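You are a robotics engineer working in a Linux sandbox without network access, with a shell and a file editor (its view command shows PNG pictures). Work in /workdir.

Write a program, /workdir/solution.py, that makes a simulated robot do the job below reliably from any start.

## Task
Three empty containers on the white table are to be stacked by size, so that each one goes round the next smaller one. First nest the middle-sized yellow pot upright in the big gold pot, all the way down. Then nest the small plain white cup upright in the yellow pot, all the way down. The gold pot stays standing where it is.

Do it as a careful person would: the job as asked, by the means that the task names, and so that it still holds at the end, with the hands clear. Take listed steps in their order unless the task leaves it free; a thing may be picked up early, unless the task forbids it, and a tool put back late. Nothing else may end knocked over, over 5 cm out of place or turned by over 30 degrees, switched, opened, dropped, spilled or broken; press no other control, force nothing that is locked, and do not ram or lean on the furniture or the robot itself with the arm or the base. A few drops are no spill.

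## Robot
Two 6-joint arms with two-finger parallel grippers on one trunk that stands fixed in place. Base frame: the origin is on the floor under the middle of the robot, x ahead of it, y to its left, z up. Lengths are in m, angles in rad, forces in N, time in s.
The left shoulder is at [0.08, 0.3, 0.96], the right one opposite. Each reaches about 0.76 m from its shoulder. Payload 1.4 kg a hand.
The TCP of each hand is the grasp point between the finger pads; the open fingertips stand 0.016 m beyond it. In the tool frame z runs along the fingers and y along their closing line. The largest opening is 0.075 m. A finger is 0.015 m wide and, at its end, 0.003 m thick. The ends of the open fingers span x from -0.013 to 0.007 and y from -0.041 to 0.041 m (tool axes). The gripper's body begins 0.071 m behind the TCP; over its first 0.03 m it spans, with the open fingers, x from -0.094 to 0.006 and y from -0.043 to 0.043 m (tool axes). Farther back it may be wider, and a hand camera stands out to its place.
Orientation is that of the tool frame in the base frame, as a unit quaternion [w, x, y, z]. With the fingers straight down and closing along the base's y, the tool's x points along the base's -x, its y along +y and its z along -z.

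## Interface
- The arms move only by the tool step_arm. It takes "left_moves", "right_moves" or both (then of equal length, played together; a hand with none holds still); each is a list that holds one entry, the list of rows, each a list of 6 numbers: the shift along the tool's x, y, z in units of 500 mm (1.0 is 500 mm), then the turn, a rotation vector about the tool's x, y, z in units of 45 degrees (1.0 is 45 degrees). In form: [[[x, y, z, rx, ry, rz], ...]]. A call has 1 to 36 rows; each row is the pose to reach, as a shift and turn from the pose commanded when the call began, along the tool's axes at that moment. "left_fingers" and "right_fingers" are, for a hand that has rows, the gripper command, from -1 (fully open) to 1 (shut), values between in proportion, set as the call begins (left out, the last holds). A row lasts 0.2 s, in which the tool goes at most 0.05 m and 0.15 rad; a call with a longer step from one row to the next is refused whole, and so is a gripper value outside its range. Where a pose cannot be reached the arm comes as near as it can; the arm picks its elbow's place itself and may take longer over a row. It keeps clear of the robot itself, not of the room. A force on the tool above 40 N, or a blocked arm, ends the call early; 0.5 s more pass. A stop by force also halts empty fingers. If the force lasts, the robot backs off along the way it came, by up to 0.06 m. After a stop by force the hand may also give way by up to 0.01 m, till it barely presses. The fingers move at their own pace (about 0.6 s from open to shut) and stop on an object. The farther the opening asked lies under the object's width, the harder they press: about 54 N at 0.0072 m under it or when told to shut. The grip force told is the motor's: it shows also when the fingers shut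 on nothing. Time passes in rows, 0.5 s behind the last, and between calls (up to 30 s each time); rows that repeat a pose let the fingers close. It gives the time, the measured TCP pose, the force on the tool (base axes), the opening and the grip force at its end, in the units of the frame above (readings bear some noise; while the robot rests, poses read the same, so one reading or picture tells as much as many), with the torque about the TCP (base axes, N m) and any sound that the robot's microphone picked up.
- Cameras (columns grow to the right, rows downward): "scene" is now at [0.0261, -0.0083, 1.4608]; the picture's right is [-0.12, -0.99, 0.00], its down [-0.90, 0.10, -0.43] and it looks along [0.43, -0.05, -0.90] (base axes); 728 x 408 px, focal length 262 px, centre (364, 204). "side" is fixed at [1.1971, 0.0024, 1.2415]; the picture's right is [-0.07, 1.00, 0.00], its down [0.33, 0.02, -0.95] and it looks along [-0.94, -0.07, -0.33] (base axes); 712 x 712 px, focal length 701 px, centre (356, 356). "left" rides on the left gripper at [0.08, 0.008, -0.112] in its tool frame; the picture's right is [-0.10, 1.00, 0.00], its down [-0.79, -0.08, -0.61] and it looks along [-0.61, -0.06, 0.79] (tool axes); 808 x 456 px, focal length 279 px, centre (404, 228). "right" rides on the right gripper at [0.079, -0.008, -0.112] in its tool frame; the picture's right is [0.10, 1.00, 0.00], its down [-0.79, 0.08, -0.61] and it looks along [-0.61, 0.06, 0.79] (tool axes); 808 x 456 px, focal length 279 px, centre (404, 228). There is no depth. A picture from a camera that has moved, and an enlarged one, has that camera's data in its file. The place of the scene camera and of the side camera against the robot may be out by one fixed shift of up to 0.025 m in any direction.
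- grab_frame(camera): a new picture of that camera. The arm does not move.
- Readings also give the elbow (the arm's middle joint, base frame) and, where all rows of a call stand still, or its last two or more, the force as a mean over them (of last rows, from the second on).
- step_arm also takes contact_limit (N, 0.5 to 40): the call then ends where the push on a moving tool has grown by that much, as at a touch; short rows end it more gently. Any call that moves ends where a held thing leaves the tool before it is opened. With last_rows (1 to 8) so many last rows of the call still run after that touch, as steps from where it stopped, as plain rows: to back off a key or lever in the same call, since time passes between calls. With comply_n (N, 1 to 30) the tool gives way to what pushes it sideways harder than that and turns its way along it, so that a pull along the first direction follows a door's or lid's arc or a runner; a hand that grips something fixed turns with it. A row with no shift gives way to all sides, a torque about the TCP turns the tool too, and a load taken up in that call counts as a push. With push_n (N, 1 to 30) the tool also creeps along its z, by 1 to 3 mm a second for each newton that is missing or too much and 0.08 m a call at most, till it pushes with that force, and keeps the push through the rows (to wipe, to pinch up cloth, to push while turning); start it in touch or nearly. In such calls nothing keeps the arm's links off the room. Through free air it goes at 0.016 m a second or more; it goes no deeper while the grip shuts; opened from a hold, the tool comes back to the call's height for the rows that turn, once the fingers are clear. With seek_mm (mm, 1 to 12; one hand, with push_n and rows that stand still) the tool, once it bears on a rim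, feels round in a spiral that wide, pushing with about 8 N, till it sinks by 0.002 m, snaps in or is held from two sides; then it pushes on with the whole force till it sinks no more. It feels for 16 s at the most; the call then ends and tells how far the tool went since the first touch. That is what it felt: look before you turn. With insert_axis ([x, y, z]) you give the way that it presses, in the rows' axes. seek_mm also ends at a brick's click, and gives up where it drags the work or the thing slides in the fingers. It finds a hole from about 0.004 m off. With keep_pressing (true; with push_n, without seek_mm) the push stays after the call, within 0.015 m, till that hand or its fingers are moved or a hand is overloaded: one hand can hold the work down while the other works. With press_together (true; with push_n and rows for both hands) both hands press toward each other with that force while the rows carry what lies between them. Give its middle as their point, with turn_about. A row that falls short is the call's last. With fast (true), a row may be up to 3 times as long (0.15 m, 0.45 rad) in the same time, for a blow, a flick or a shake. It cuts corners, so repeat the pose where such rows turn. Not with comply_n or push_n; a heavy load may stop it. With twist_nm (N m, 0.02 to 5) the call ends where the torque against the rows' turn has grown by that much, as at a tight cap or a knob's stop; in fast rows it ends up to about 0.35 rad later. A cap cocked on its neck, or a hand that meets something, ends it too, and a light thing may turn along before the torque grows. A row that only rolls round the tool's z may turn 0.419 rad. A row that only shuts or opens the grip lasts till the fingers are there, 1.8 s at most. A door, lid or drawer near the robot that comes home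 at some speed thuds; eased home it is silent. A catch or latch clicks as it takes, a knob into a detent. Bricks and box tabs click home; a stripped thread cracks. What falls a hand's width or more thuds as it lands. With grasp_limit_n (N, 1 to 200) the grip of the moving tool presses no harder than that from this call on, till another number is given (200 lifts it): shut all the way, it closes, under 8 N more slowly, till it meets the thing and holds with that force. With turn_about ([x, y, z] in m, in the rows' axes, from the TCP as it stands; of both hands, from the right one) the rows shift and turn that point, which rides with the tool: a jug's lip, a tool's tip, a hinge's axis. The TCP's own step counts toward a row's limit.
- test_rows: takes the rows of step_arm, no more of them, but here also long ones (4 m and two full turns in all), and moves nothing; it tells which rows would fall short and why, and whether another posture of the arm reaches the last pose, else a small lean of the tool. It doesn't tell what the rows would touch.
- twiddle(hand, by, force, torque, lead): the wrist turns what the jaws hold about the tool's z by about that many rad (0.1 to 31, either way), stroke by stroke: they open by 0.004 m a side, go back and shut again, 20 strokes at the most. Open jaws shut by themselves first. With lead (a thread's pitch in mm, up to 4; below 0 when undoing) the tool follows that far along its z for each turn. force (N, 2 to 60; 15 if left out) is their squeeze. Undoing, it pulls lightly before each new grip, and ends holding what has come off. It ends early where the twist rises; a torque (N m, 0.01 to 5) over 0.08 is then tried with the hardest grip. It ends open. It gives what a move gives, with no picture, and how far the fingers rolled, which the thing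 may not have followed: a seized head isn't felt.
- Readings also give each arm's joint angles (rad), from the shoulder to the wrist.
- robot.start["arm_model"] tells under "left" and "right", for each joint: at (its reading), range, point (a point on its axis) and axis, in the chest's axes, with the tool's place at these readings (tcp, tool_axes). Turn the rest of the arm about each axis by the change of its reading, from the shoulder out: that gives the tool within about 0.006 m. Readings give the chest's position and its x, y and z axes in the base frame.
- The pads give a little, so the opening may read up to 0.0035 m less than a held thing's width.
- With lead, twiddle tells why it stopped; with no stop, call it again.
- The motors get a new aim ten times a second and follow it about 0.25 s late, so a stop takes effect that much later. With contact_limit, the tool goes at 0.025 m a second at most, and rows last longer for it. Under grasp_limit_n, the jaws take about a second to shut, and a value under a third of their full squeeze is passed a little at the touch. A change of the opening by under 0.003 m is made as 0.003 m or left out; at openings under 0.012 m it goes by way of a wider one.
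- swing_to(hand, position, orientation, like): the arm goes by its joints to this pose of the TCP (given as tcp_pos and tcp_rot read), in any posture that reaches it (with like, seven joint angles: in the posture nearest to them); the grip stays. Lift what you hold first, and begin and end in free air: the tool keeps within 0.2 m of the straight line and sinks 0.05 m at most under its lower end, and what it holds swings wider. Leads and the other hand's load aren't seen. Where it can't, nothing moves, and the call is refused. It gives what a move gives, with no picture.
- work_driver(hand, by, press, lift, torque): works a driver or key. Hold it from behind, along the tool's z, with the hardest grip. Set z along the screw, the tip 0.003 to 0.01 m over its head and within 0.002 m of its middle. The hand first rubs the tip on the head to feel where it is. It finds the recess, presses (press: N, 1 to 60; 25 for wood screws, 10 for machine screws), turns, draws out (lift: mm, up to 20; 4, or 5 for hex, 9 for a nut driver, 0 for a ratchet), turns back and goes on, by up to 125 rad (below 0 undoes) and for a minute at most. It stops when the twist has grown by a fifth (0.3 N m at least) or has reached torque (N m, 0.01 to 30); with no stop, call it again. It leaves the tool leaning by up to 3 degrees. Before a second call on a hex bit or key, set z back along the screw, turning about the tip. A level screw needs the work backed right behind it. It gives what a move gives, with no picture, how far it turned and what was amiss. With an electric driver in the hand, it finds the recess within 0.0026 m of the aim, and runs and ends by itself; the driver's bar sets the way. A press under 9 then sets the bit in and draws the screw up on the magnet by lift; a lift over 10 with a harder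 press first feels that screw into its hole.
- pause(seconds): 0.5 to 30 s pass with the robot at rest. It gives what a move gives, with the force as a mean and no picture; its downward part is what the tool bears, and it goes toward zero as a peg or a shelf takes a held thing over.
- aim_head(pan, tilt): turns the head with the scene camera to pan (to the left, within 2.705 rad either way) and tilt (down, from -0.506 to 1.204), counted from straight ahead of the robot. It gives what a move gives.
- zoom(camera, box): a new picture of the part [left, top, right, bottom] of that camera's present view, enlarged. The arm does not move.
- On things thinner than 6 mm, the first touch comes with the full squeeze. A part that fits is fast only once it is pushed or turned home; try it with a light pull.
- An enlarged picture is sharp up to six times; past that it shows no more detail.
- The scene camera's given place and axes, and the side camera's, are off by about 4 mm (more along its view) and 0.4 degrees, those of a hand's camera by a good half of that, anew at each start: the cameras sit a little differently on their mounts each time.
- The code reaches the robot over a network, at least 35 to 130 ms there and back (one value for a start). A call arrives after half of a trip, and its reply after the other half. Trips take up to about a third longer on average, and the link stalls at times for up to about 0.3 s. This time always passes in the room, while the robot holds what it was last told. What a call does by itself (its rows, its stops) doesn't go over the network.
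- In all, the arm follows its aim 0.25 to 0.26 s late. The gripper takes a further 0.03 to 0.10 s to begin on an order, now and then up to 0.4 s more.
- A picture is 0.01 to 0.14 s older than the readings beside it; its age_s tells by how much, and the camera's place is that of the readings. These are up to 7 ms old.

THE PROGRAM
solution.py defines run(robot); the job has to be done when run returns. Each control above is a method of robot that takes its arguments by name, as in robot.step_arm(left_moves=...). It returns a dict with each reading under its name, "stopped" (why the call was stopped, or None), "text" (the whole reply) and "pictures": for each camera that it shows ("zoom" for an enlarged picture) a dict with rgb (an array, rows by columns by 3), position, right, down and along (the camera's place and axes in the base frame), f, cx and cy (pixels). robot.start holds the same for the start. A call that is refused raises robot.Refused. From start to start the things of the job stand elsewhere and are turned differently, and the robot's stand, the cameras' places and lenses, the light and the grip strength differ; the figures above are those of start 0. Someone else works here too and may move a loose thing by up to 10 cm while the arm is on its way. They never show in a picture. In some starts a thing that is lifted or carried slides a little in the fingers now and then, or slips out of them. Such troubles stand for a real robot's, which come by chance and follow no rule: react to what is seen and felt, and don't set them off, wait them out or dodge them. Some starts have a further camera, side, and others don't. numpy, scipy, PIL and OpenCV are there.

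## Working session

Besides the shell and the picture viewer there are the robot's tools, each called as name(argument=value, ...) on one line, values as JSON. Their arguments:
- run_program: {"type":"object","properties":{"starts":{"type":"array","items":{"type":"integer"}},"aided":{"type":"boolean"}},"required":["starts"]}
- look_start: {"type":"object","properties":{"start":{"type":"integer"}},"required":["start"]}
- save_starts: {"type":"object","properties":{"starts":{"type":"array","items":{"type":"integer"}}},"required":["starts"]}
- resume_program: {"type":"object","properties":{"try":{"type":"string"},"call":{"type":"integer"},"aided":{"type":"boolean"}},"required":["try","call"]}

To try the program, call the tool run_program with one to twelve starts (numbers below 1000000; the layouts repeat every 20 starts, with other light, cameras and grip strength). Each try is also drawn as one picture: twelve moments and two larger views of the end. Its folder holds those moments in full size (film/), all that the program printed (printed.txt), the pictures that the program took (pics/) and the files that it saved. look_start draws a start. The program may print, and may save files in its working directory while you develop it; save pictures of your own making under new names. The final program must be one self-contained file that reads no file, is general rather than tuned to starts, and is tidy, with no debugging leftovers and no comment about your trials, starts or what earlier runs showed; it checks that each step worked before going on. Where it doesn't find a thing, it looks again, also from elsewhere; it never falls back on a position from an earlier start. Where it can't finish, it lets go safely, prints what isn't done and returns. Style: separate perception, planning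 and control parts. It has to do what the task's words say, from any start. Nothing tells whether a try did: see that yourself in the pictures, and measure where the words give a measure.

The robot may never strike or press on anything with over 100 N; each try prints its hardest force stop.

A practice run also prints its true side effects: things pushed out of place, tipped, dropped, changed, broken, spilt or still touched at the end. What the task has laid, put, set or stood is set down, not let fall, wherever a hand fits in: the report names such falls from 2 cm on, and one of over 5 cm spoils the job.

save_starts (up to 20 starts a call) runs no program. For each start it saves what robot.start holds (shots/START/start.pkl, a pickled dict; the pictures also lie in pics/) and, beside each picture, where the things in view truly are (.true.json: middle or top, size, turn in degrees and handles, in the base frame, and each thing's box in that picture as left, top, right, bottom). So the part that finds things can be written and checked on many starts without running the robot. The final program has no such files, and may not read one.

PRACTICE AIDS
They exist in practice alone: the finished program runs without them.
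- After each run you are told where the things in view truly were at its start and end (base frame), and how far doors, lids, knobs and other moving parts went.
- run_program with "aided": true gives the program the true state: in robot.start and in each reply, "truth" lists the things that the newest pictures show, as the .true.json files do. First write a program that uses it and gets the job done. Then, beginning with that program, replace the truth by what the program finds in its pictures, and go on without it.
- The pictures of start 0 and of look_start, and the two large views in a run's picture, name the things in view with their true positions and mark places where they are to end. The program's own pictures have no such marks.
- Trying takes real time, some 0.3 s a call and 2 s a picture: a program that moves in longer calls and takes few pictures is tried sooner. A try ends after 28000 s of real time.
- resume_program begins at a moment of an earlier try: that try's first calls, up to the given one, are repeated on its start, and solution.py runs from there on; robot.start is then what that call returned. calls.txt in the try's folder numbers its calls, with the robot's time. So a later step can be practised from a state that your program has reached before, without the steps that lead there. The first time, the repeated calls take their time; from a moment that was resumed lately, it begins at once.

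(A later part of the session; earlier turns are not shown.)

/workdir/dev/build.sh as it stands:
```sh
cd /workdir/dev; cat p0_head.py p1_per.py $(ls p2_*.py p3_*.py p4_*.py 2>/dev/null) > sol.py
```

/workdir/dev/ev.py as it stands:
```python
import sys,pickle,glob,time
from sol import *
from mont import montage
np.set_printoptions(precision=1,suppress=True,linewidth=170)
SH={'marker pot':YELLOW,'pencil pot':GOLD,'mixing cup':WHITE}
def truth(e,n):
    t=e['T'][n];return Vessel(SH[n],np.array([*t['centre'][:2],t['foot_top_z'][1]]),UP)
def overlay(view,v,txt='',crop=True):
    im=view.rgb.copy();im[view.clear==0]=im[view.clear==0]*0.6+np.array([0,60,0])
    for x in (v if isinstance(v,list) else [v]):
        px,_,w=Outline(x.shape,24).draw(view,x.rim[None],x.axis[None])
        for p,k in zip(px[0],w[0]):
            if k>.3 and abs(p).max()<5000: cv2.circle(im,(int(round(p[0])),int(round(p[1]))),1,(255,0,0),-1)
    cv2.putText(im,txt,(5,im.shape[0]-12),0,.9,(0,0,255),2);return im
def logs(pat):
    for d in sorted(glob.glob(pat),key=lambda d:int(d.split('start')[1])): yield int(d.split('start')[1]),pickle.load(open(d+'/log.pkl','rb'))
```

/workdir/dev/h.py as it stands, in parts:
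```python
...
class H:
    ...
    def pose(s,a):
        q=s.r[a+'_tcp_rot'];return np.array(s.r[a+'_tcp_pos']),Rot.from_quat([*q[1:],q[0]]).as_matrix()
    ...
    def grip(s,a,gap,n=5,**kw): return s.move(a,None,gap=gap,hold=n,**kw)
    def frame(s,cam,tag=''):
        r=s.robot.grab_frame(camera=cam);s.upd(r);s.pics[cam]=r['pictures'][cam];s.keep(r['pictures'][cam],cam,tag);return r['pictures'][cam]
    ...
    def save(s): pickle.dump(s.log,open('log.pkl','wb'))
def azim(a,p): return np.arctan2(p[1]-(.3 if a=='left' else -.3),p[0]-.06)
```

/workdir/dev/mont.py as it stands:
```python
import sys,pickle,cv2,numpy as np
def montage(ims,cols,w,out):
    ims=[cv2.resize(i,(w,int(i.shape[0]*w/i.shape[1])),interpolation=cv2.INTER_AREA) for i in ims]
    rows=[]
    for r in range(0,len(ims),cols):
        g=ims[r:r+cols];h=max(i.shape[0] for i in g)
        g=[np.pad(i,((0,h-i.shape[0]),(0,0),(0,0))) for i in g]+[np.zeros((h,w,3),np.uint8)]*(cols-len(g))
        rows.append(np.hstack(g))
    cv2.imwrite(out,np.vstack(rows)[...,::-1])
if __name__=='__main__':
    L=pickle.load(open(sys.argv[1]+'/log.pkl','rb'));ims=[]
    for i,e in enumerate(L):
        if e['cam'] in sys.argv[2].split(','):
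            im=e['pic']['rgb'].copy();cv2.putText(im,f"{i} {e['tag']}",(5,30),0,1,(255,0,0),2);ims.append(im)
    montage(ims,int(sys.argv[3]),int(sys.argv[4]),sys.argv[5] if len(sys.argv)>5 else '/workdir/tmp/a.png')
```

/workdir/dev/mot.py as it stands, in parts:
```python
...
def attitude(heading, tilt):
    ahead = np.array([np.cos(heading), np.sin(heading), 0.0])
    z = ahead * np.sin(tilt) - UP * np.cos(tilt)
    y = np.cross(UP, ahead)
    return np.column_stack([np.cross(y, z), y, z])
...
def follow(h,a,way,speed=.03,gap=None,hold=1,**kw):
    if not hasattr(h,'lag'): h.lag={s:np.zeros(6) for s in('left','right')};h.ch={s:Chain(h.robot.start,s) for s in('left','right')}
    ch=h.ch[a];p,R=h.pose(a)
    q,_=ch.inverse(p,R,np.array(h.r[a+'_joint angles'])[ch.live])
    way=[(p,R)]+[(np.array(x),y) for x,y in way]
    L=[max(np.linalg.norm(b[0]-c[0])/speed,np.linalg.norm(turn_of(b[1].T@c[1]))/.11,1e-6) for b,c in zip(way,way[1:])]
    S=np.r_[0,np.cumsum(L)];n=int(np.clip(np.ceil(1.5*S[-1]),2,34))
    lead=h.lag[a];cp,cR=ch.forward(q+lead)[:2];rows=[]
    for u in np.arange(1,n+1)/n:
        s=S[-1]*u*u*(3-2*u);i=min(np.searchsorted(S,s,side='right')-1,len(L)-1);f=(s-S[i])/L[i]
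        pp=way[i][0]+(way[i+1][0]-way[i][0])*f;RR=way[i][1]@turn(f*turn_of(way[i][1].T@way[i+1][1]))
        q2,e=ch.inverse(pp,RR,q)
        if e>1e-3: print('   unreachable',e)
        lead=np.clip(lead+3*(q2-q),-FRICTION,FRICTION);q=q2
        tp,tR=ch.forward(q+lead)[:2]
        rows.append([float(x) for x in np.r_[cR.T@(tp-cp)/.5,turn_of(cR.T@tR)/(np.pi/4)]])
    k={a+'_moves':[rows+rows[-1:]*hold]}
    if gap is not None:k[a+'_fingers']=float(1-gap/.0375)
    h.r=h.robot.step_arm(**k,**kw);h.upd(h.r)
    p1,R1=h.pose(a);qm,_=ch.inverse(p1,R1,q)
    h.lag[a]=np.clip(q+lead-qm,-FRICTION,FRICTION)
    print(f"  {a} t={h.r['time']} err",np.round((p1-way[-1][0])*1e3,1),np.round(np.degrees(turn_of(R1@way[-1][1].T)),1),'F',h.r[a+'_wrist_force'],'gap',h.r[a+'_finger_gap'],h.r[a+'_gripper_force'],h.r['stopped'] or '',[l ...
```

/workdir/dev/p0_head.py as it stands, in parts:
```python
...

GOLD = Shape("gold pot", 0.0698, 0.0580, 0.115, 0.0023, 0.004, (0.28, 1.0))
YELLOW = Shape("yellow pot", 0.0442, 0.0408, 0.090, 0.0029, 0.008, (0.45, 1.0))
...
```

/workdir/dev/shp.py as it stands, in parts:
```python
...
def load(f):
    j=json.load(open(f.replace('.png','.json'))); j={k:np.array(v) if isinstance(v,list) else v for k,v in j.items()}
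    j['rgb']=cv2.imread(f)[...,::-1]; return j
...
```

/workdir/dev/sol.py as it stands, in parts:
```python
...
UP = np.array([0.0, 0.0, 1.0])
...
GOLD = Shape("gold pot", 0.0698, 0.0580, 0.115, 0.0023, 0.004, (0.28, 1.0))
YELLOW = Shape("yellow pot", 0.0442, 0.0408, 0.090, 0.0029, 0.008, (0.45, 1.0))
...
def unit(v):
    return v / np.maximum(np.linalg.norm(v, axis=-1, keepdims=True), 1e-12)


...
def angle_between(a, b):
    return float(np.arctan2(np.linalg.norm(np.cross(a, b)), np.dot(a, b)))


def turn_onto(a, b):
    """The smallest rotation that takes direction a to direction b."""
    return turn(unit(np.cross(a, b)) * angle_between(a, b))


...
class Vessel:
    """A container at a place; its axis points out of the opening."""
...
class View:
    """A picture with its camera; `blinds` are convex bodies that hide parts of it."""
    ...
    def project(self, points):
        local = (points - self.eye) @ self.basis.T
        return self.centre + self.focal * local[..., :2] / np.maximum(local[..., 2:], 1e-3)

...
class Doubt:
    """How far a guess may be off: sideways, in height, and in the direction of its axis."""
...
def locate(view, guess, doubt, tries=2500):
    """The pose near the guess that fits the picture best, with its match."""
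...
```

View /workdir/tmp/a.png

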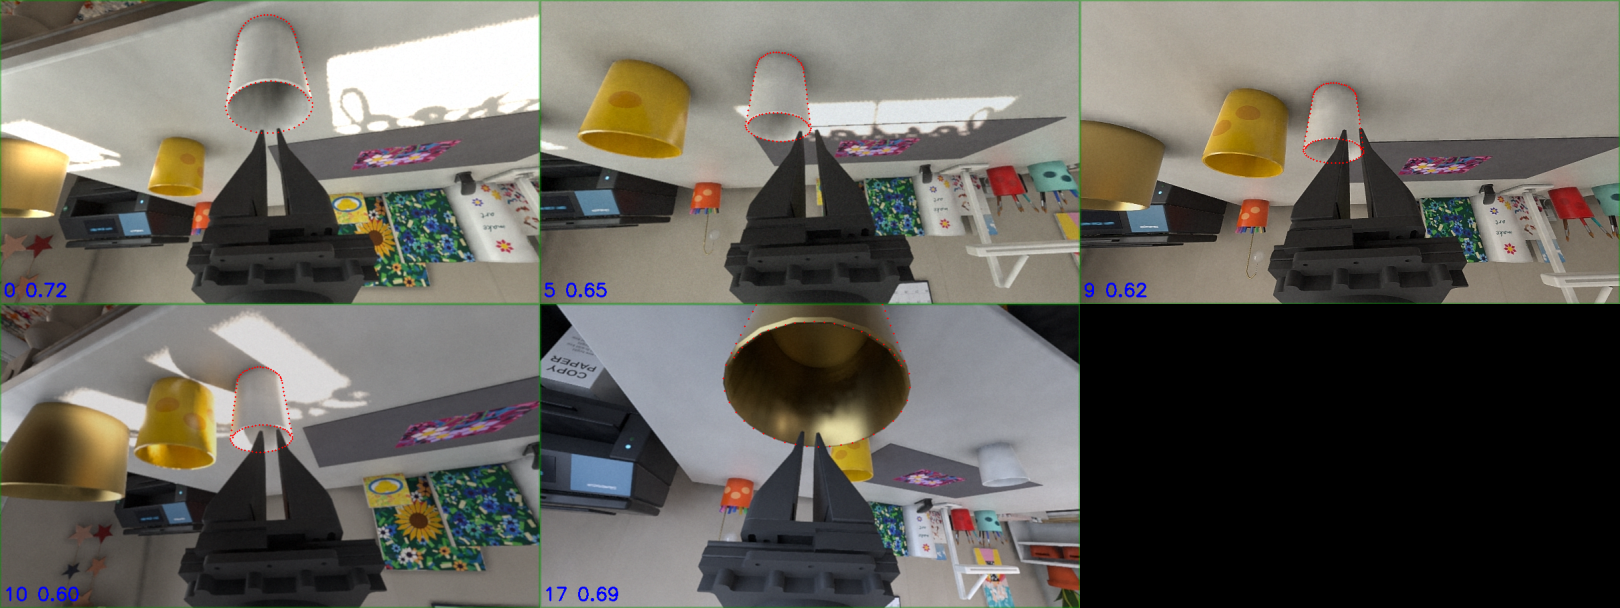

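```bash
cd /workdir/dev; sed -i 's/0.0698, 0.0580, 0.115/0.0690, 0.0573, 0.115/; s/0.0442, 0.0408, 0.090/0.0441, 0.0407, 0.090/' p0_head.py; bash build.sh; cat > t4.py <<'E'
from ev import *
def box(xs,ys,zs): return np.array(list(product(xs,ys,zs)))
def hand_parts(gap):
    fingers=[]
    for sign in (-1,1):
        tip=box((-0.013,0.007),(0,.004),(0.017,))
        root=box((-0.094,0.006),(0,.030),(-0.062,))
        fingers.append((np.vstack([tip,root])+[0,gap/2,0])*[1,sign,1])
    rail=box((-0.094,0.006),(-.055,.055),(-0.062,-0.1))
    wrist=box((-0.08,-0.008),(-.036,.036),(-0.1,-0.2))
    return fingers+[rail,wrist,box((0.07,0.1),(-.02,.02),(-0.105,-0.135))]
ims=[]
def show(e,a,up=1):
    p=np.array(e['r'][a+'_tcp_pos']);q=e['r'][a+'_tcp_rot'];R=Rotation.from_quat([*q[1:],q[0]]).as_matrix()
    v=View(e['pic']);im=np.clip(v.rgb*1.6,0,255).astype(np.uint8)
    for P in hand_parts(e['r'][a+'_finger_gap'])[:3 if e['cam']==a else 5]:
        cv2.polylines(im,[cv2.convexHull(v.project(P@R.T+p).astype(np.int32))],True,(255,0,0),1)
    ims.append(im)
L=pickle.load(open('../runs/003_start0/log.pkl','rb'));show(L[3],'left')
L=pickle.load(open('../runs/006_start11/log.pkl','rb'));show(L[4],'left');show(L[6],'right')
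s=pickle.load(open('../shots/5/start.pkl','rb'));show(dict(pic=s['pictures']['right'],r=s,cam='right'),'right')
montage(ims,2,808,'../tmp/a.png')
E
python3 t4.py
```

```text
(no output)
```

View /workdir/tmp/a.png

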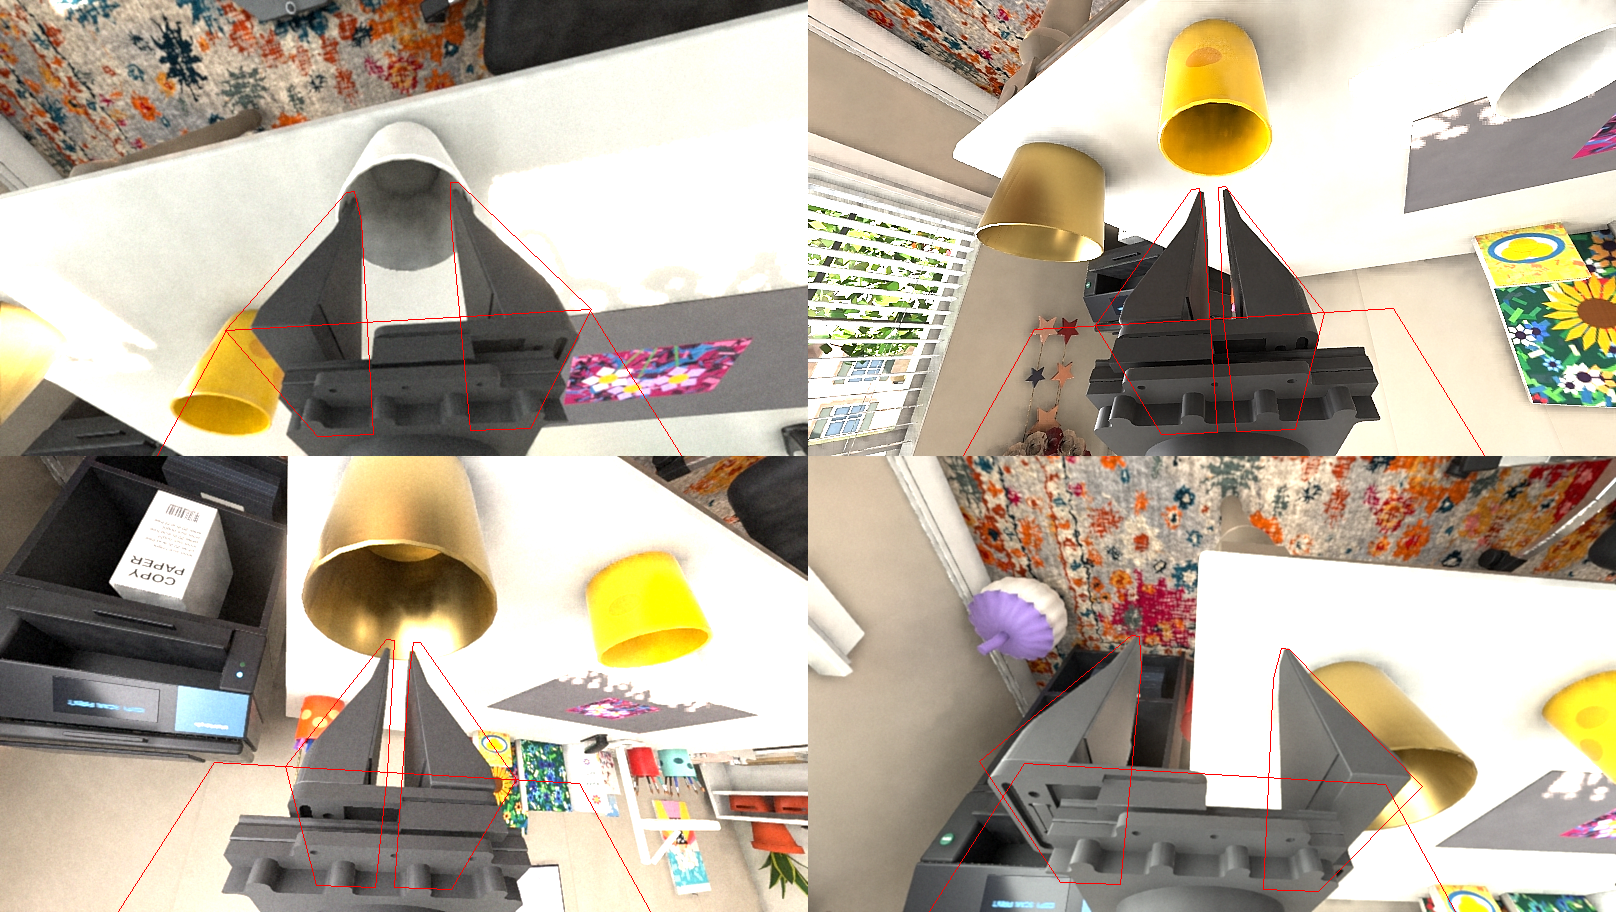

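```bash
cd /workdir; cat > dev/x.py <<'E'
from h import *
from mot import follow,attitude
import sol
from sol import View,locate,Doubt,Vessel,YELLOW,WHITE,GOLD,UP,turn_onto,level,unit,angle_between,product,turn,turn_of
SH={'marker pot':YELLOW,'pencil pot':GOLD,'mixing cup':WHITE}
def box(xs,ys,zs): return np.array(list(product(xs,ys,zs)))
def hand_parts(gap):
    fingers=[]
    for sign in (-1,1):
        tip=box((-0.013,0.009),(-.002,.006),(0.019,))
        root=box((-0.094,0.008),(-.002,.032),(-0.062,))
        fingers.append((np.vstack([tip,root])+[0,gap/2,0])*[1,sign,1])
    return fingers+[box((-0.094,0.006),(-.055,.055),(-0.062,-0.1))]
def park(a):
    sy=1 if a=='left' else -1;az=.4 if a=='left' else -.1
    return np.array([.06+.26*np.cos(az),.3*sy+.26*np.sin(az),1.05]),attitude(az,.7)
def see(h,a,guess,doubt,tag=''):
    p,R=h.pose(a);pic=h.frame(a,tag)
    v=View(pic,[P@R.T+p for P in hand_parts(h.r[a+'_finger_gap'])])
    return locate(v,guess,doubt)
def rel(h,a,f):
    p,R=h.pose(a);hd=unit(np.cross(R[:,1],f.axis));B=np.array([hd,np.cross(f.axis,hd),f.axis])
    return f"tcp-rim {np.round(B@(p-f.rim)*1e3,1)} tilt {np.degrees(angle_between(R[:,2],-f.axis)):.1f} roll {np.degrees(R[:,1]@f.axis):.1f} m{f.match:.2f}"
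E
cat > solution.py <<'E'
import sys; sys.path.insert(0,'/workdir/dev')
from x import *
def run(robot):
    out=sys.stdout;sys.stdout=open("dbg.txt","w",buffering=1)
    def P(*a): print(*a,file=out);print(*a)
    h=H(robot);a='left'
    p,R=h.pose(a);follow(h,a,[(p+[0,0,.07],R),park(a)],gap=.012)
    for n in ('marker pot','mixing cup'):
      for tilt,depth in ((30,.0),(30,.008),(42,-.003),(42,.005),(52,-.004),(52,.003),(62,-.002)):
        h.frame('scene')
        c=np.array(h.T[n]['centre']);c[2]=h.T[n]['foot_top_z'][1]
        az=azim(a,c);R=attitude(az,np.radians(tilt));fw=np.array([np.cos(az),np.sin(az),0])
        follow(h,a,[(c+[0,0,.08],R),(c+[0,0,.045],R)])
        f=see(h,a,Vessel(SH[n],c,UP),Doubt(.04,.012,.07))
        if np.linalg.norm(f.rim-c)>.03: continue
        E=turn_onto(UP,f.axis);R=E@R;p,R0=h.pose(a)
        # the container as seen turns with the error, so keep its tool-frame relation
        Et=turn_onto(f.axis,UP);rim=p+Et@(f.rim-p);R=Et.T@attitude(az,np.radians(tilt))
        g=rim-[0,0,depth]
        follow(h,a,[(g+[0,0,.025],R),(g,R)],speed=.02)
        p,_=h.pose(a);f=see(h,a,Vessel(SH[n],p+Et.T@(rim-p),Et.T@UP),Doubt(.004,.004,.02))
        P(n,tilt,depth,'| in:',rel(h,a,f))
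        t0=h.r['time'];h.grip(a,.075,n=3);g0=h.r[a+'_finger_gap'];dt=h.r['time']-t0
        follow(h,a,[(g+[0,0,.02],R)]);p,_=h.pose(a)
        f=see(h,a,Vessel(SH[n],p+Et.T@[0,0,depth],Et.T@UP),Doubt(.008,.008,.07),f'{tilt} {depth}');g1=h.r[a+'_finger_gap']
        s=rel(h,a,f);h.r=robot.pause(seconds=20)
        f=see(h,a,f,Doubt(.004,.004,.04))
        P('     held:',s,f'gap {g0} {g1} dt {dt:.1f} | later',rel(h,a,f),h.r[a+'_finger_gap'],'true tilt',h.T[n]['tilt'],h.T[n]['foot_top_z'][0],h.r[a+'_mean force'][2])
        follow(h,a,[(g,R)],speed=.015);h.grip(a,.012,n=3)
        follow(h,a,[(g+[0,0,.08],R)])
      follow(h,a,[park(a)])
    h.save()
E
```

```text
(no output)
```

run_program(starts=[11], aided=true)

```text
start 11: the program ran to its end; ended at 509 s after 175 calls; force stops 0; side effects: none; picture: runs/007_start11/film.png
truly, at the start (base frame, m): marker pot middle [0.503, 0.096, 0.805], turned 124.0 degrees; pencil pot middle [0.526, -0.167, 0.818], turned -11.0 degrees; mixing cup middle [0.581, 0.32, 0.8], turned 21.0 degrees
truly, at the end (base frame, m): marker pot middle [0.5, 0.102, 0.805], turned 123.0 degrees; pencil pot middle [0.526, -0.167, 0.818], turned -11.0 degrees; mixing cup middle [0.493, 0.328, 0.8], turned 93.0 degrees
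n: tcp-rim [ 0.3  1.4 -4.5] tilt 41.6 roll 0.4 m0.90
     held: tcp-rim [ 1.8 -2.  -4.1] tilt 42.2 roll 0.3 m0.96 gap 0.0647 0.0647 dt 6.7 | later tcp-rim [ 2.  -1.8 -3.6] tilt 42.4 roll 0.5 m0.94 0.0653 true tilt 2 0.768 -3.63
marker pot 52 -0.004 | in: tcp-rim [-0.9  0.3  3.4] tilt 51.6 roll -0.3 m0.83
     held: tcp-rim [-3.6 -2.4 -0.3] tilt 53.6 roll 1.3 m0.93 gap 0.0677 0.0677 dt 6.8 | later tcp-rim [-3.2 -2.7  0.2] tilt 54.5 roll 1.6 m0.89 0.0677 true tilt 2 0.772 -3.84
marker pot 52 0.003 | in: tcp-rim [ 0.7 -0.6 -1.4] tilt 52.2 roll -0.1 m0.87
     held: tcp-rim [ 0.9 -2.1 -2.8] tilt 53.3 roll -0.2 m0.88 gap 0.065 0.065 dt 6.9 | later tcp-rim [ 1.2 -2.2 -2.4] tilt 53.4 roll -0.3 m0.90 0.0653 true tilt 3 0.766 -4.16
marker pot 62 -0.002 | in: tcp-rim [1.1 1.2 5.4] tilt 61.6 roll -0.1 m0.45
     held: tcp-rim [-1.5 -0.8  7.1] tilt 58.0 roll 5.9 m0.93 gap 0.0726 0.0726 dt 2.3 | later tcp-rim [-1.6 -1.2  6.9] tilt 57.9 roll 6.0 m0.94 0.0726 true tilt 6 0.765 -3.99
mixing cup 30 0.008 | in: tcp-rim [ -1.5  -1.5 -10.3] tilt 29.4 roll -0.1 m0.84
     held: tcp-rim [ 1.6 -1.9 -8.1] tilt 29.3 roll 0.1 m0.91 gap 0.0452 0.0452 dt 6.8 | later tcp-rim [ 0.4 -1.9 -6.8] tilt 27.3 roll 0.0 m0.90 0.0462 true tilt 1 0.771 -2.59
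mixing cup 42 -0.003 | in: tcp-rim [-0.2  1.8  2. ] tilt 41.6 roll 0.1 m0.76
     held: tcp-rim [-1.8 -1.5  2.4] tilt 40.0 roll 0.3 m0.92 gap 0.0531 0.0531 dt 6.8 | later tcp-rim [-1.2 -1.4  2.8] tilt 38.9 roll 0.3 m0.92 0.0535 true tilt 2 0.775 -2.42
mixing cup 42 0.005 | in: tcp-rim [-1.6  0.5 -6.3] tilt 41.3 roll -0.2 m0.80
     held: tcp-rim [ 2.7 -2.  -3.6] tilt 39.9 roll -0.6 m0.94 gap 0.0495 0.0495 dt 6.7 | later tcp-rim [ 1.1 -2.2 -2.7] tilt 40.2 roll -0.8 m0.96 0.0495 true tilt 1 0.768 -2.75
mixing cup 52 -0.004 | in: tcp-rim [-1.5 -0.3  1.5] tilt 52.0 roll -0.0 m0.78
     held: tcp-rim [-1.3 -2.1  4.6] tilt 47.9 roll -0.0 m0.84 gap 0.0535 0.0535 dt 6.7 | later tcp-rim [-0.6 -2.1  4.8] tilt 45.5 roll 0.2 m0.87 0.0538 true tilt 5 0.77 -2.7
mixing cup 52 0.003 | in: tcp-rim [-0.2 -0.3 -2.5] tilt 52.1 roll -0.6 m0.77
     held: tcp-rim [ 0.3 -1.2  1.1] tilt 50.3 roll -1.1 m0.89 gap 0.0512 0.0512 dt 6.7 | later tcp-rim [ 0.4 -1.3  1.8] tilt 48.6 roll -1.1 m0.90 0.0515 true tilt 3 0.769 -2.82
mixing cup 62 -0.002 | in: tcp-rim [0.5 0.8 7.6] tilt 62.0 roll 0.0 m0.31
     held: tcp-rim [ 3.  -8.6 19.9] tilt 62.6 roll -0.9 m0.63 gap 0.0749 0.0749 dt 2.3 | later tcp-rim [ 2.1 -8.8 20.2] tilt 62.9 roll -0.5 m0.66 0.0749 true tilt 0 0.76 -1.89
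```

```bash
cd /workdir; head -6 runs/007_start11/printed.txt; python3 - <<'E'
import sys;sys.path.insert(0,'dev')
from mont import *
L=pickle.load(open('runs/007_start11/log.pkl','rb'));ims=[]
for i,e in enumerate(L):
    if e['tag'] and e['tag'].split()[0] in('42','52','62'):
        im=e['pic']['rgb'][:330,200:620].copy();cv2.putText(im,f"{i} {e['tag']}",(5,30),0,.8,(255,0,0),2);ims.append(im)
montage(ims,5,330,'tmp/a.png')
E
```

```text
marker pot 30 0.0 | in: tcp-rim [-1.8  0.7 -1.1] tilt 29.3 roll 0.1 m0.96
     held: tcp-rim [-1.4 -1.4 -3.3] tilt 29.0 roll 1.4 m0.98 gap 0.0657 0.0657 dt 6.8 | later tcp-rim [-1.  -2.  -2.6] tilt 29.7 roll 1.4 m0.97 0.0667 true tilt 3 0.772 -3.6
marker pot 30 0.008 | in: tcp-rim [-0.8  1.5 -8.4] tilt 29.3 roll -0.1 m0.95
     held: tcp-rim [ 1.2 -2.5 -7.6] tilt 29.3 roll -0.5 m0.98 gap 0.064 0.064 dt 6.7 | later tcp-rim [ 1.  -2.2 -6.9] tilt 29.3 roll -0.4 m0.98 0.0647 true tilt 2 0.766 -3.8
marker pot 42 -0.003 | in: tcp-rim [-0.5  1.1  1.7] tilt 41.5 roll 0.0 m0.91
     held: tcp-rim [-1.1 -1.8 -0.6] tilt 41.5 roll 1.3 m0.96 gap 0.0673 0.0673 dt 6.8 | later tcp-rim [-0.8 -1.8  0.1] tilt 41.9 roll 1.4 m0.94 0.0673 true tilt 3 0.771 -3.81
```

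View /workdir/tmp/a.png

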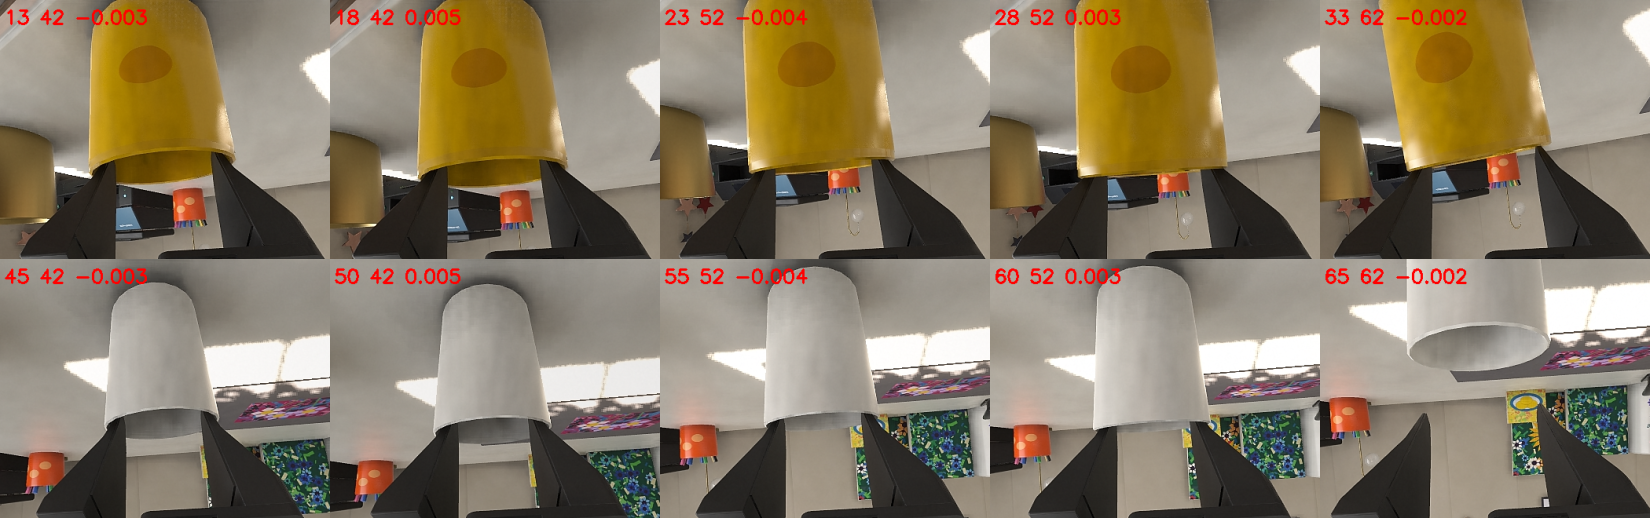

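```bash
cd /workdir; sed -i 's/for tilt,depth in ((30.*:$/for tilt,depth in ((15,.008),(33,.014),(45,.009),(45,.014),(53,.007),(53,.011),(60,.004),(60,.008)):/; s/h.r=robot.pause(seconds=20)/h.r=robot.pause(seconds=5)/; s/lead=np.clip(lead+3/lead=np.clip(lead+8/' solution.py; sed -i 's/lead=np.clip(lead+3/lead=np.clip(lead+8/' dev/mot.py; python3 - <<'E'
import pickle,numpy as np
s=pickle.load(open('shots/0/start.pkl','rb'))
def ray(p,uv): return p['along']+p['right']*(uv[0]-p['cx'])/p['f']+p['down']*(uv[1]-p['cy'])/p['f']
p=s['pictures']['scene']
for uv in ((528,240),(572,356),(148,349),(230,274)):
    d=ray(p,uv);print(uv,p['position']+d*(0.893-p['position'][2])/d[2])
p=s['pictures']['side']
for uv in ((400,381),(400,416)):
    d=ray(p,uv);print(uv,p['position']+d*(0.18-p['position'][0])/d[0])
E
```

```text
(528, 240) [ 0.16314622 -0.39671382  0.893     ]
(572, 356) [-0.06491042 -0.39198474  0.893     ]
(148, 349) [0.03891997 0.40380527 0.893     ]
(230, 274) [0.16374703 0.26346258 0.893     ]
(400, 381) [ 0.18       -0.00542646  0.84940471]
(400, 416) [ 0.18       -0.00421079  0.7902132 ]
```

run_program(starts=[15], aided=true)

```text
start 15: the program ran to its end; ended at 339 s after 191 calls; force stops 0; side effects: mix cup is still touched; picture: runs/008_start15/film.png
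truly, at the start (base frame, m): marker pot middle [0.483, 0.222, 0.805], turned 109.0 degrees; pencil pot middle [0.534, 0.026, 0.818], turned 61.0 degrees; mixing cup middle [0.524, 0.462, 0.8], turned 69.0 degrees
truly, at the end (base frame, m): marker pot middle [0.489, 0.228, 0.805], turned 81.0 degrees; pencil pot middle [0.534, 0.026, 0.818], turned 61.0 degrees; mixing cup middle [0.289, 0.394, 1.006], turned 57.0 degrees
-5.3] tilt 52.9 roll 0.3 m0.86
     held: tcp-rim [ 5.5 -0.7 -2.6] tilt 53.3 roll -0.5 m0.94 gap 0.0663 0.0663 dt 6.7 | later tcp-rim [ 5.2 -0.5 -2.1] tilt 53.6 roll -0.6 m0.95 0.0666 true tilt 4 0.76 -4.42
marker pot 53 0.011 | in: tcp-rim [  0.1   1.  -11. ] tilt 52.5 roll 0.7 m0.93
     held: tcp-rim [ 7.7 -0.  -3.3] tilt 53.1 roll -0.2 m0.96 gap 0.0651 0.0657 dt 6.6 | later tcp-rim [ 7.7  0.  -3. ] tilt 53.3 roll -0.3 m0.94 0.0657 true tilt 3 0.759 -3.48
marker pot 60 0.004 | in: tcp-rim [-2.   0.8 -7.1] tilt 59.0 roll 0.4 m0.91
     held: tcp-rim [-14.3  -2.4  11.5] tilt 59.1 roll -0.1 m0.93 gap 0.066 0.075 dt 6.7 | later tcp-rim [-14.5  -2.6  11.7] tilt 59.2 roll -0.1 m0.92 0.075 true tilt 0 0.76 -2.64
marker pot 60 0.008 | in: tcp-rim [-0.5 -0.6 -7. ] tilt 59.5 roll 0.4 m0.94
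     held: tcp-rim [-8.1  0.6  9.9] tilt 58.4 roll 0.5 m0.93 gap 0.075 0.075 dt 2.2 | later tcp-rim [-8.2  0.5  9.9] tilt 58.5 roll 0.5 m0.93 0.075 true tilt 0 0.76 -2.01
mixing cup 15 0.008 | in: tcp-rim [ -0.1  -0.9 -10.6] tilt 14.4 roll 0.2 m0.91
     held: tcp-rim [ -2.4  -0.2 -12.4] tilt 14.4 roll -0.6 m0.90 gap 0.0444 0.0444 dt 6.7 | later tcp-rim [ -2.2  -0.3 -12.6] tilt 14.3 roll -0.6 m0.88 0.0447 true tilt 1 0.78 -2.35
mixing cup 33 0.014 | in: tcp-rim [ -1.3   1.1 -17.2] tilt 32.1 roll 0.1 m0.83
     held: tcp-rim [  6.3  -0.  -11.5] tilt 32.4 roll 0.3 m0.92 gap 0.0456 0.0456 dt 6.7 | later tcp-rim [  6.   -0.4 -11.1] tilt 31.9 roll 0.3 m0.91 0.0459 true tilt 3 0.764 -2.34
mixing cup 45 0.009 | in: tcp-rim [ -0.7   1.5 -10. ] tilt 43.8 roll -0.1 m0.74
     held: tcp-rim [ 4.6 -0.2 -5.2] tilt 44.3 roll 0.4 m0.98 gap 0.0483 0.0483 dt 6.7 | later tcp-rim [ 4.7 -0.2 -5.4] tilt 44.3 roll 0.4 m0.99 0.0483 true tilt 2 0.764 -2.99
mixing cup 45 0.014 | in: tcp-rim [ -0.7  -0.7 -16.4] tilt 44.3 roll -0.1 m0.77
     held: tcp-rim [ 8.6 -0.2 -9.4] tilt 40.0 roll 0.2 m0.90 gap 0.0468 0.0468 dt 6.7 | later tcp-rim [ 8.7 -0.  -9.4] tilt 39.9 roll 0.2 m0.95 0.0468 true tilt 1 0.76 -2.9
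mixing cup 53 0.007 | in: tcp-rim [-0.7 -2.1 -8.2] tilt 52.3 roll 0.0 m0.70
     held: tcp-rim [ 5.4 -0.3 -3.3] tilt 53.1 roll -0.0 m0.81 gap 0.0489 0.0489 dt 6.6 | later tcp-rim [ 5.2  0.1 -3.7] tilt 52.9 roll 0.1 m0.77 0.0489 true tilt 1 0.769 -2.75
mixing cup 53 0.011 | in: tcp-rim [  1.1  -1.  -13.9] tilt 53.0 roll 0.1 m0.70
     held: tcp-rim [ 3.3  0.3 -3. ] tilt 50.9 roll 0.2 m0.85 gap 0.0489 0.0489 dt 6.7 | later tcp-rim [ 3.5 -0.1 -2.7] tilt 50.2 roll 0.4 m0.84 0.0495 true tilt 0 0.761 -3.26
```

```bash
cd /workdir; head -20 runs/008_start15/printed.txt; grep -i -E "sound|stop|short|unreach" runs/008_start15/dbg.txt | head
```

```text
marker pot 15 0.008 | in: tcp-rim [-1.2 -0.3 -8.8] tilt 14.5 roll -0.3 m0.98
     held: tcp-rim [ -1.4  -0.2 -10. ] tilt 14.5 roll -0.3 m0.97 gap 0.0621 0.0621 dt 6.8 | later tcp-rim [-1.7  0.1 -9.8] tilt 14.3 roll -0.3 m0.98 0.0624 true tilt 1 0.774 -3.75
marker pot 33 0.014 | in: tcp-rim [ -0.9   1.  -14.1] tilt 32.3 roll 0.1 m0.95
     held: tcp-rim [ 4.3  0.1 -9. ] tilt 32.3 roll -0.4 m0.98 gap 0.0633 0.0633 dt 6.7 | later tcp-rim [ 4.  -0.  -8.5] tilt 31.6 roll -0.4 m0.98 0.0636 true tilt 2 0.76 -3.98
marker pot 45 0.009 | in: tcp-rim [-1.9  1.  -9.8] tilt 44.5 roll 0.3 m0.88
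     held: tcp-rim [ 2.4 -0.4 -4.2] tilt 46.4 roll -0.8 m0.98 gap 0.0648 0.0648 dt 6.7 | later tcp-rim [ 2.4 -0.4 -3.9] tilt 46.6 roll -0.9 m0.98 0.0651 true tilt 5 0.759 -4.21
marker pot 45 0.014 | in: tcp-rim [ -1.7   0.3 -14.5] tilt 44.6 roll 0.4 m0.89
     held: tcp-rim [ 6.6 -0.2 -5.3] tilt 46.0 roll -0.6 m0.99 gap 0.0642 0.0642 dt 6.7 | later tcp-rim [ 6.2 -0.1 -5.4] tilt 45.4 roll -0.5 m0.98 0.0645 true tilt 3 0.759 -3.05
marker pot 53 0.007 | in: tcp-rim [ 1.5  0.5 -5.3] tilt 52.9 roll 0.3 m0.86
     held: tcp-rim [ 5.5 -0.7 -2.6] tilt 53.3 roll -0.5 m0.94 gap 0.0663 0.0663 dt 6.7 | later tcp-rim [ 5.2 -0.5 -2.1] tilt 53.6 roll -0.6 m0.95 0.0666 true tilt 4 0.76 -4.42
marker pot 53 0.011 | in: tcp-rim [  0.1   1.  -11. ] tilt 52.5 roll 0.7 m0.93
     held: tcp-rim [ 7.7 -0.  -3.3] tilt 53.1 roll -0.2 m0.96 gap 0.0651 0.0657 dt 6.6 | later tcp-rim [ 7.7  0.  -3. ] tilt 53.3 roll -0.3 m0.94 0.0657 true tilt 3 0.759 -3.48
marker pot 60 0.004 | in: tcp-rim [-2.   0.8 -7.1] tilt 59.0 roll 0.4 m0.91
     held: tcp-rim [-14.3  -2.4  11.5] tilt 59.1 roll -0.1 m0.93 gap 0.066 0.075 dt 6.7 | later tcp-rim [-14.5  -2.6  11.7] tilt 59.2 roll -0.1 m0.92 0.075 true tilt 0 0.76 -2.64
marker pot 60 0.008 | in: tcp-rim [-0.5 -0.6 -7. ] tilt 59.5 roll 0.4 m0.94
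     held: tcp-rim [-8.1  0.6  9.9] tilt 58.4 roll 0.5 m0.93 gap 0.075 0.075 dt 2.2 | later tcp-rim [-8.2  0.5  9.9] tilt 58.5 roll 0.5 m0.93 0.075 true tilt 0 0.76 -2.01
mixing cup 15 0.008 | in: tcp-rim [ -0.1  -0.9 -10.6] tilt 14.4 roll 0.2 m0.91
     held: tcp-rim [ -2.4  -0.2 -12.4] tilt 14.4 roll -0.6 m0.90 gap 0.0444 0.0444 dt 6.7 | later tcp-rim [ -2.2  -0.3 -12.6] tilt 14.3 roll -0.6 m0.88 0.0447 true tilt 1 0.78 -2.35
mixing cup 33 0.014 | in: tcp-rim [ -1.3   1.1 -17.2] tilt 32.1 roll 0.1 m0.83
     held: tcp-rim [  6.3  -0.  -11.5] tilt 32.4 roll 0.3 m0.92 gap 0.0456 0.0456 dt 6.7 | later tcp-rim [  6.   -0.4 -11.1] tilt 31.9 roll 0.3 m0.91 0.0459 true tilt 3 0.764 -2.34
  left t=307.1 err [ 0.5 -0.6  0.4] [ 0.  -0.1 -0. ] F [0.2, -0.7, -0.8] gap 0.0117 0.0 stopped in row 4 (left hand): the held thing left the tool; the commanded pose is now the measured one []
```

```bash
cd /workdir; ls; ls dev runs; cat dev/build.sh; cat dev/p0_head.py
```

```text
dev
pics
runs
shots
solution.py
start0
tmp
dev:
__pycache__
build.sh
ev.py
h.py
kin.py
mont.py
mot.py
p0_head.py
p1_per.py
reach.py
shp.py
sol.py
t1.py
t2.py
t3.py
t4.py
x.py

runs:
002_start0
003_start0
004_start10
004_start5
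005_start0
005_start1
005_start2
005_start3
005_start4
005_start5
005_start6
005_start7
005_start8
006_start10
006_start11
006_start12
006_start14
006_start15
006_start16
006_start17
006_start19
006_start9
007_start11
008_start15
cd /workdir/dev; cat p0_head.py p1_per.py $(ls p2_*.py p3_*.py p4_*.py 2>/dev/null) > sol.py
"""Nest three containers: the yellow pot in the gold pot, then the white cup in the yellow pot.

A container is held from inside, by spreading the fingers against its rim, so
that no finger has to fit into the narrow gap between two nested walls.  The
head camera finds the containers and guides the nesting, the hand camera
guides the grasp.  What one arm cannot carry all the way is first set down
where it, or the other arm, can take it on.

Lengths are in metres and angles in radians.  A container's place is the
middle of its rim.
"""
from dataclasses import dataclass, replace
from itertools import product

import cv2
import numpy as np
from scipy.ndimage import map_coordinates
from scipy.spatial.transform import Rotation

UP = np.array([0.0, 0.0, 1.0])
SIDES = ("left", "right")
OPENING = 0.075


@dataclass(frozen=True)
class Shape:
    """A container: a cut cone that is open at the top."""

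    name: str
    radius: float
    foot_radius: float
    height: float
    wall: float
    floor: float
    saturation: tuple


GOLD = Shape("gold pot", 0.0690, 0.0573, 0.115, 0.0023, 0.004, (0.28, 1.0))
YELLOW = Shape("yellow pot", 0.0441, 0.0407, 0.090, 0.0029, 0.008, (0.45, 1.0))
WHITE = Shape("white cup", 0.0352, 0.0292, 0.080, 0.0021, 0.004, (0.0, 0.25))


def unit(v):
    return v / np.maximum(np.linalg.norm(v, axis=-1, keepdims=True), 1e-12)


def turn(rotvec):
    return Rotation.from_rotvec(rotvec).as_matrix()


def turn_of(matrix):
    return Rotation.from_matrix(matrix).as_rotvec()


def angle_between(a, b):
    return float(np.arctan2(np.linalg.norm(np.cross(a, b)), np.dot(a, b)))


def turn_onto(a, b):
    """The smallest rotation that takes direction a to direction b."""
    return turn(unit(np.cross(a, b)) * angle_between(a, b))


def across(axis):
    """Two unit vectors square to the axis and to each other."""
    first = unit(np.cross(axis, np.eye(3)[np.argmin(np.abs(axis))]))
    return np.array([first, np.cross(axis, first)])


def level(v):
    return np.array([v[0], v[1], 0.0])


def apart(a, b):
    """Horizontal distance."""
    return float(np.hypot(a[0] - b[0], a[1] - b[1]))


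@dataclass(frozen=True)
class Vessel:
    """A container at a place; its axis points out of the opening."""

    shape: Shape
    rim: np.ndarray
    axis: np.ndarray
    match: float = 0.0

    @property
    def foot(self):
        return self.rim - self.shape.height * self.axis

    @property
    def middle(self):
        return (self.rim + self.foot) / 2

    @property
    def lean(self):
        return angle_between(self.axis, UP)

    def moved(self, shift, rotation=np.eye(3)):
        return replace(self, rim=rotation @ self.rim + shift, axis=rotation @ self.axis)

    def hull(self, count=16):
        angles = np.arange(count) * 2 * np.pi / count
        ring = np.column_stack([np.cos(angles), np.sin(angles)]) @ across(self.axis)
        return np.vstack([self.rim + self.shape.radius * ring,
                          self.foot + self.shape.foot_radius * ring])
```

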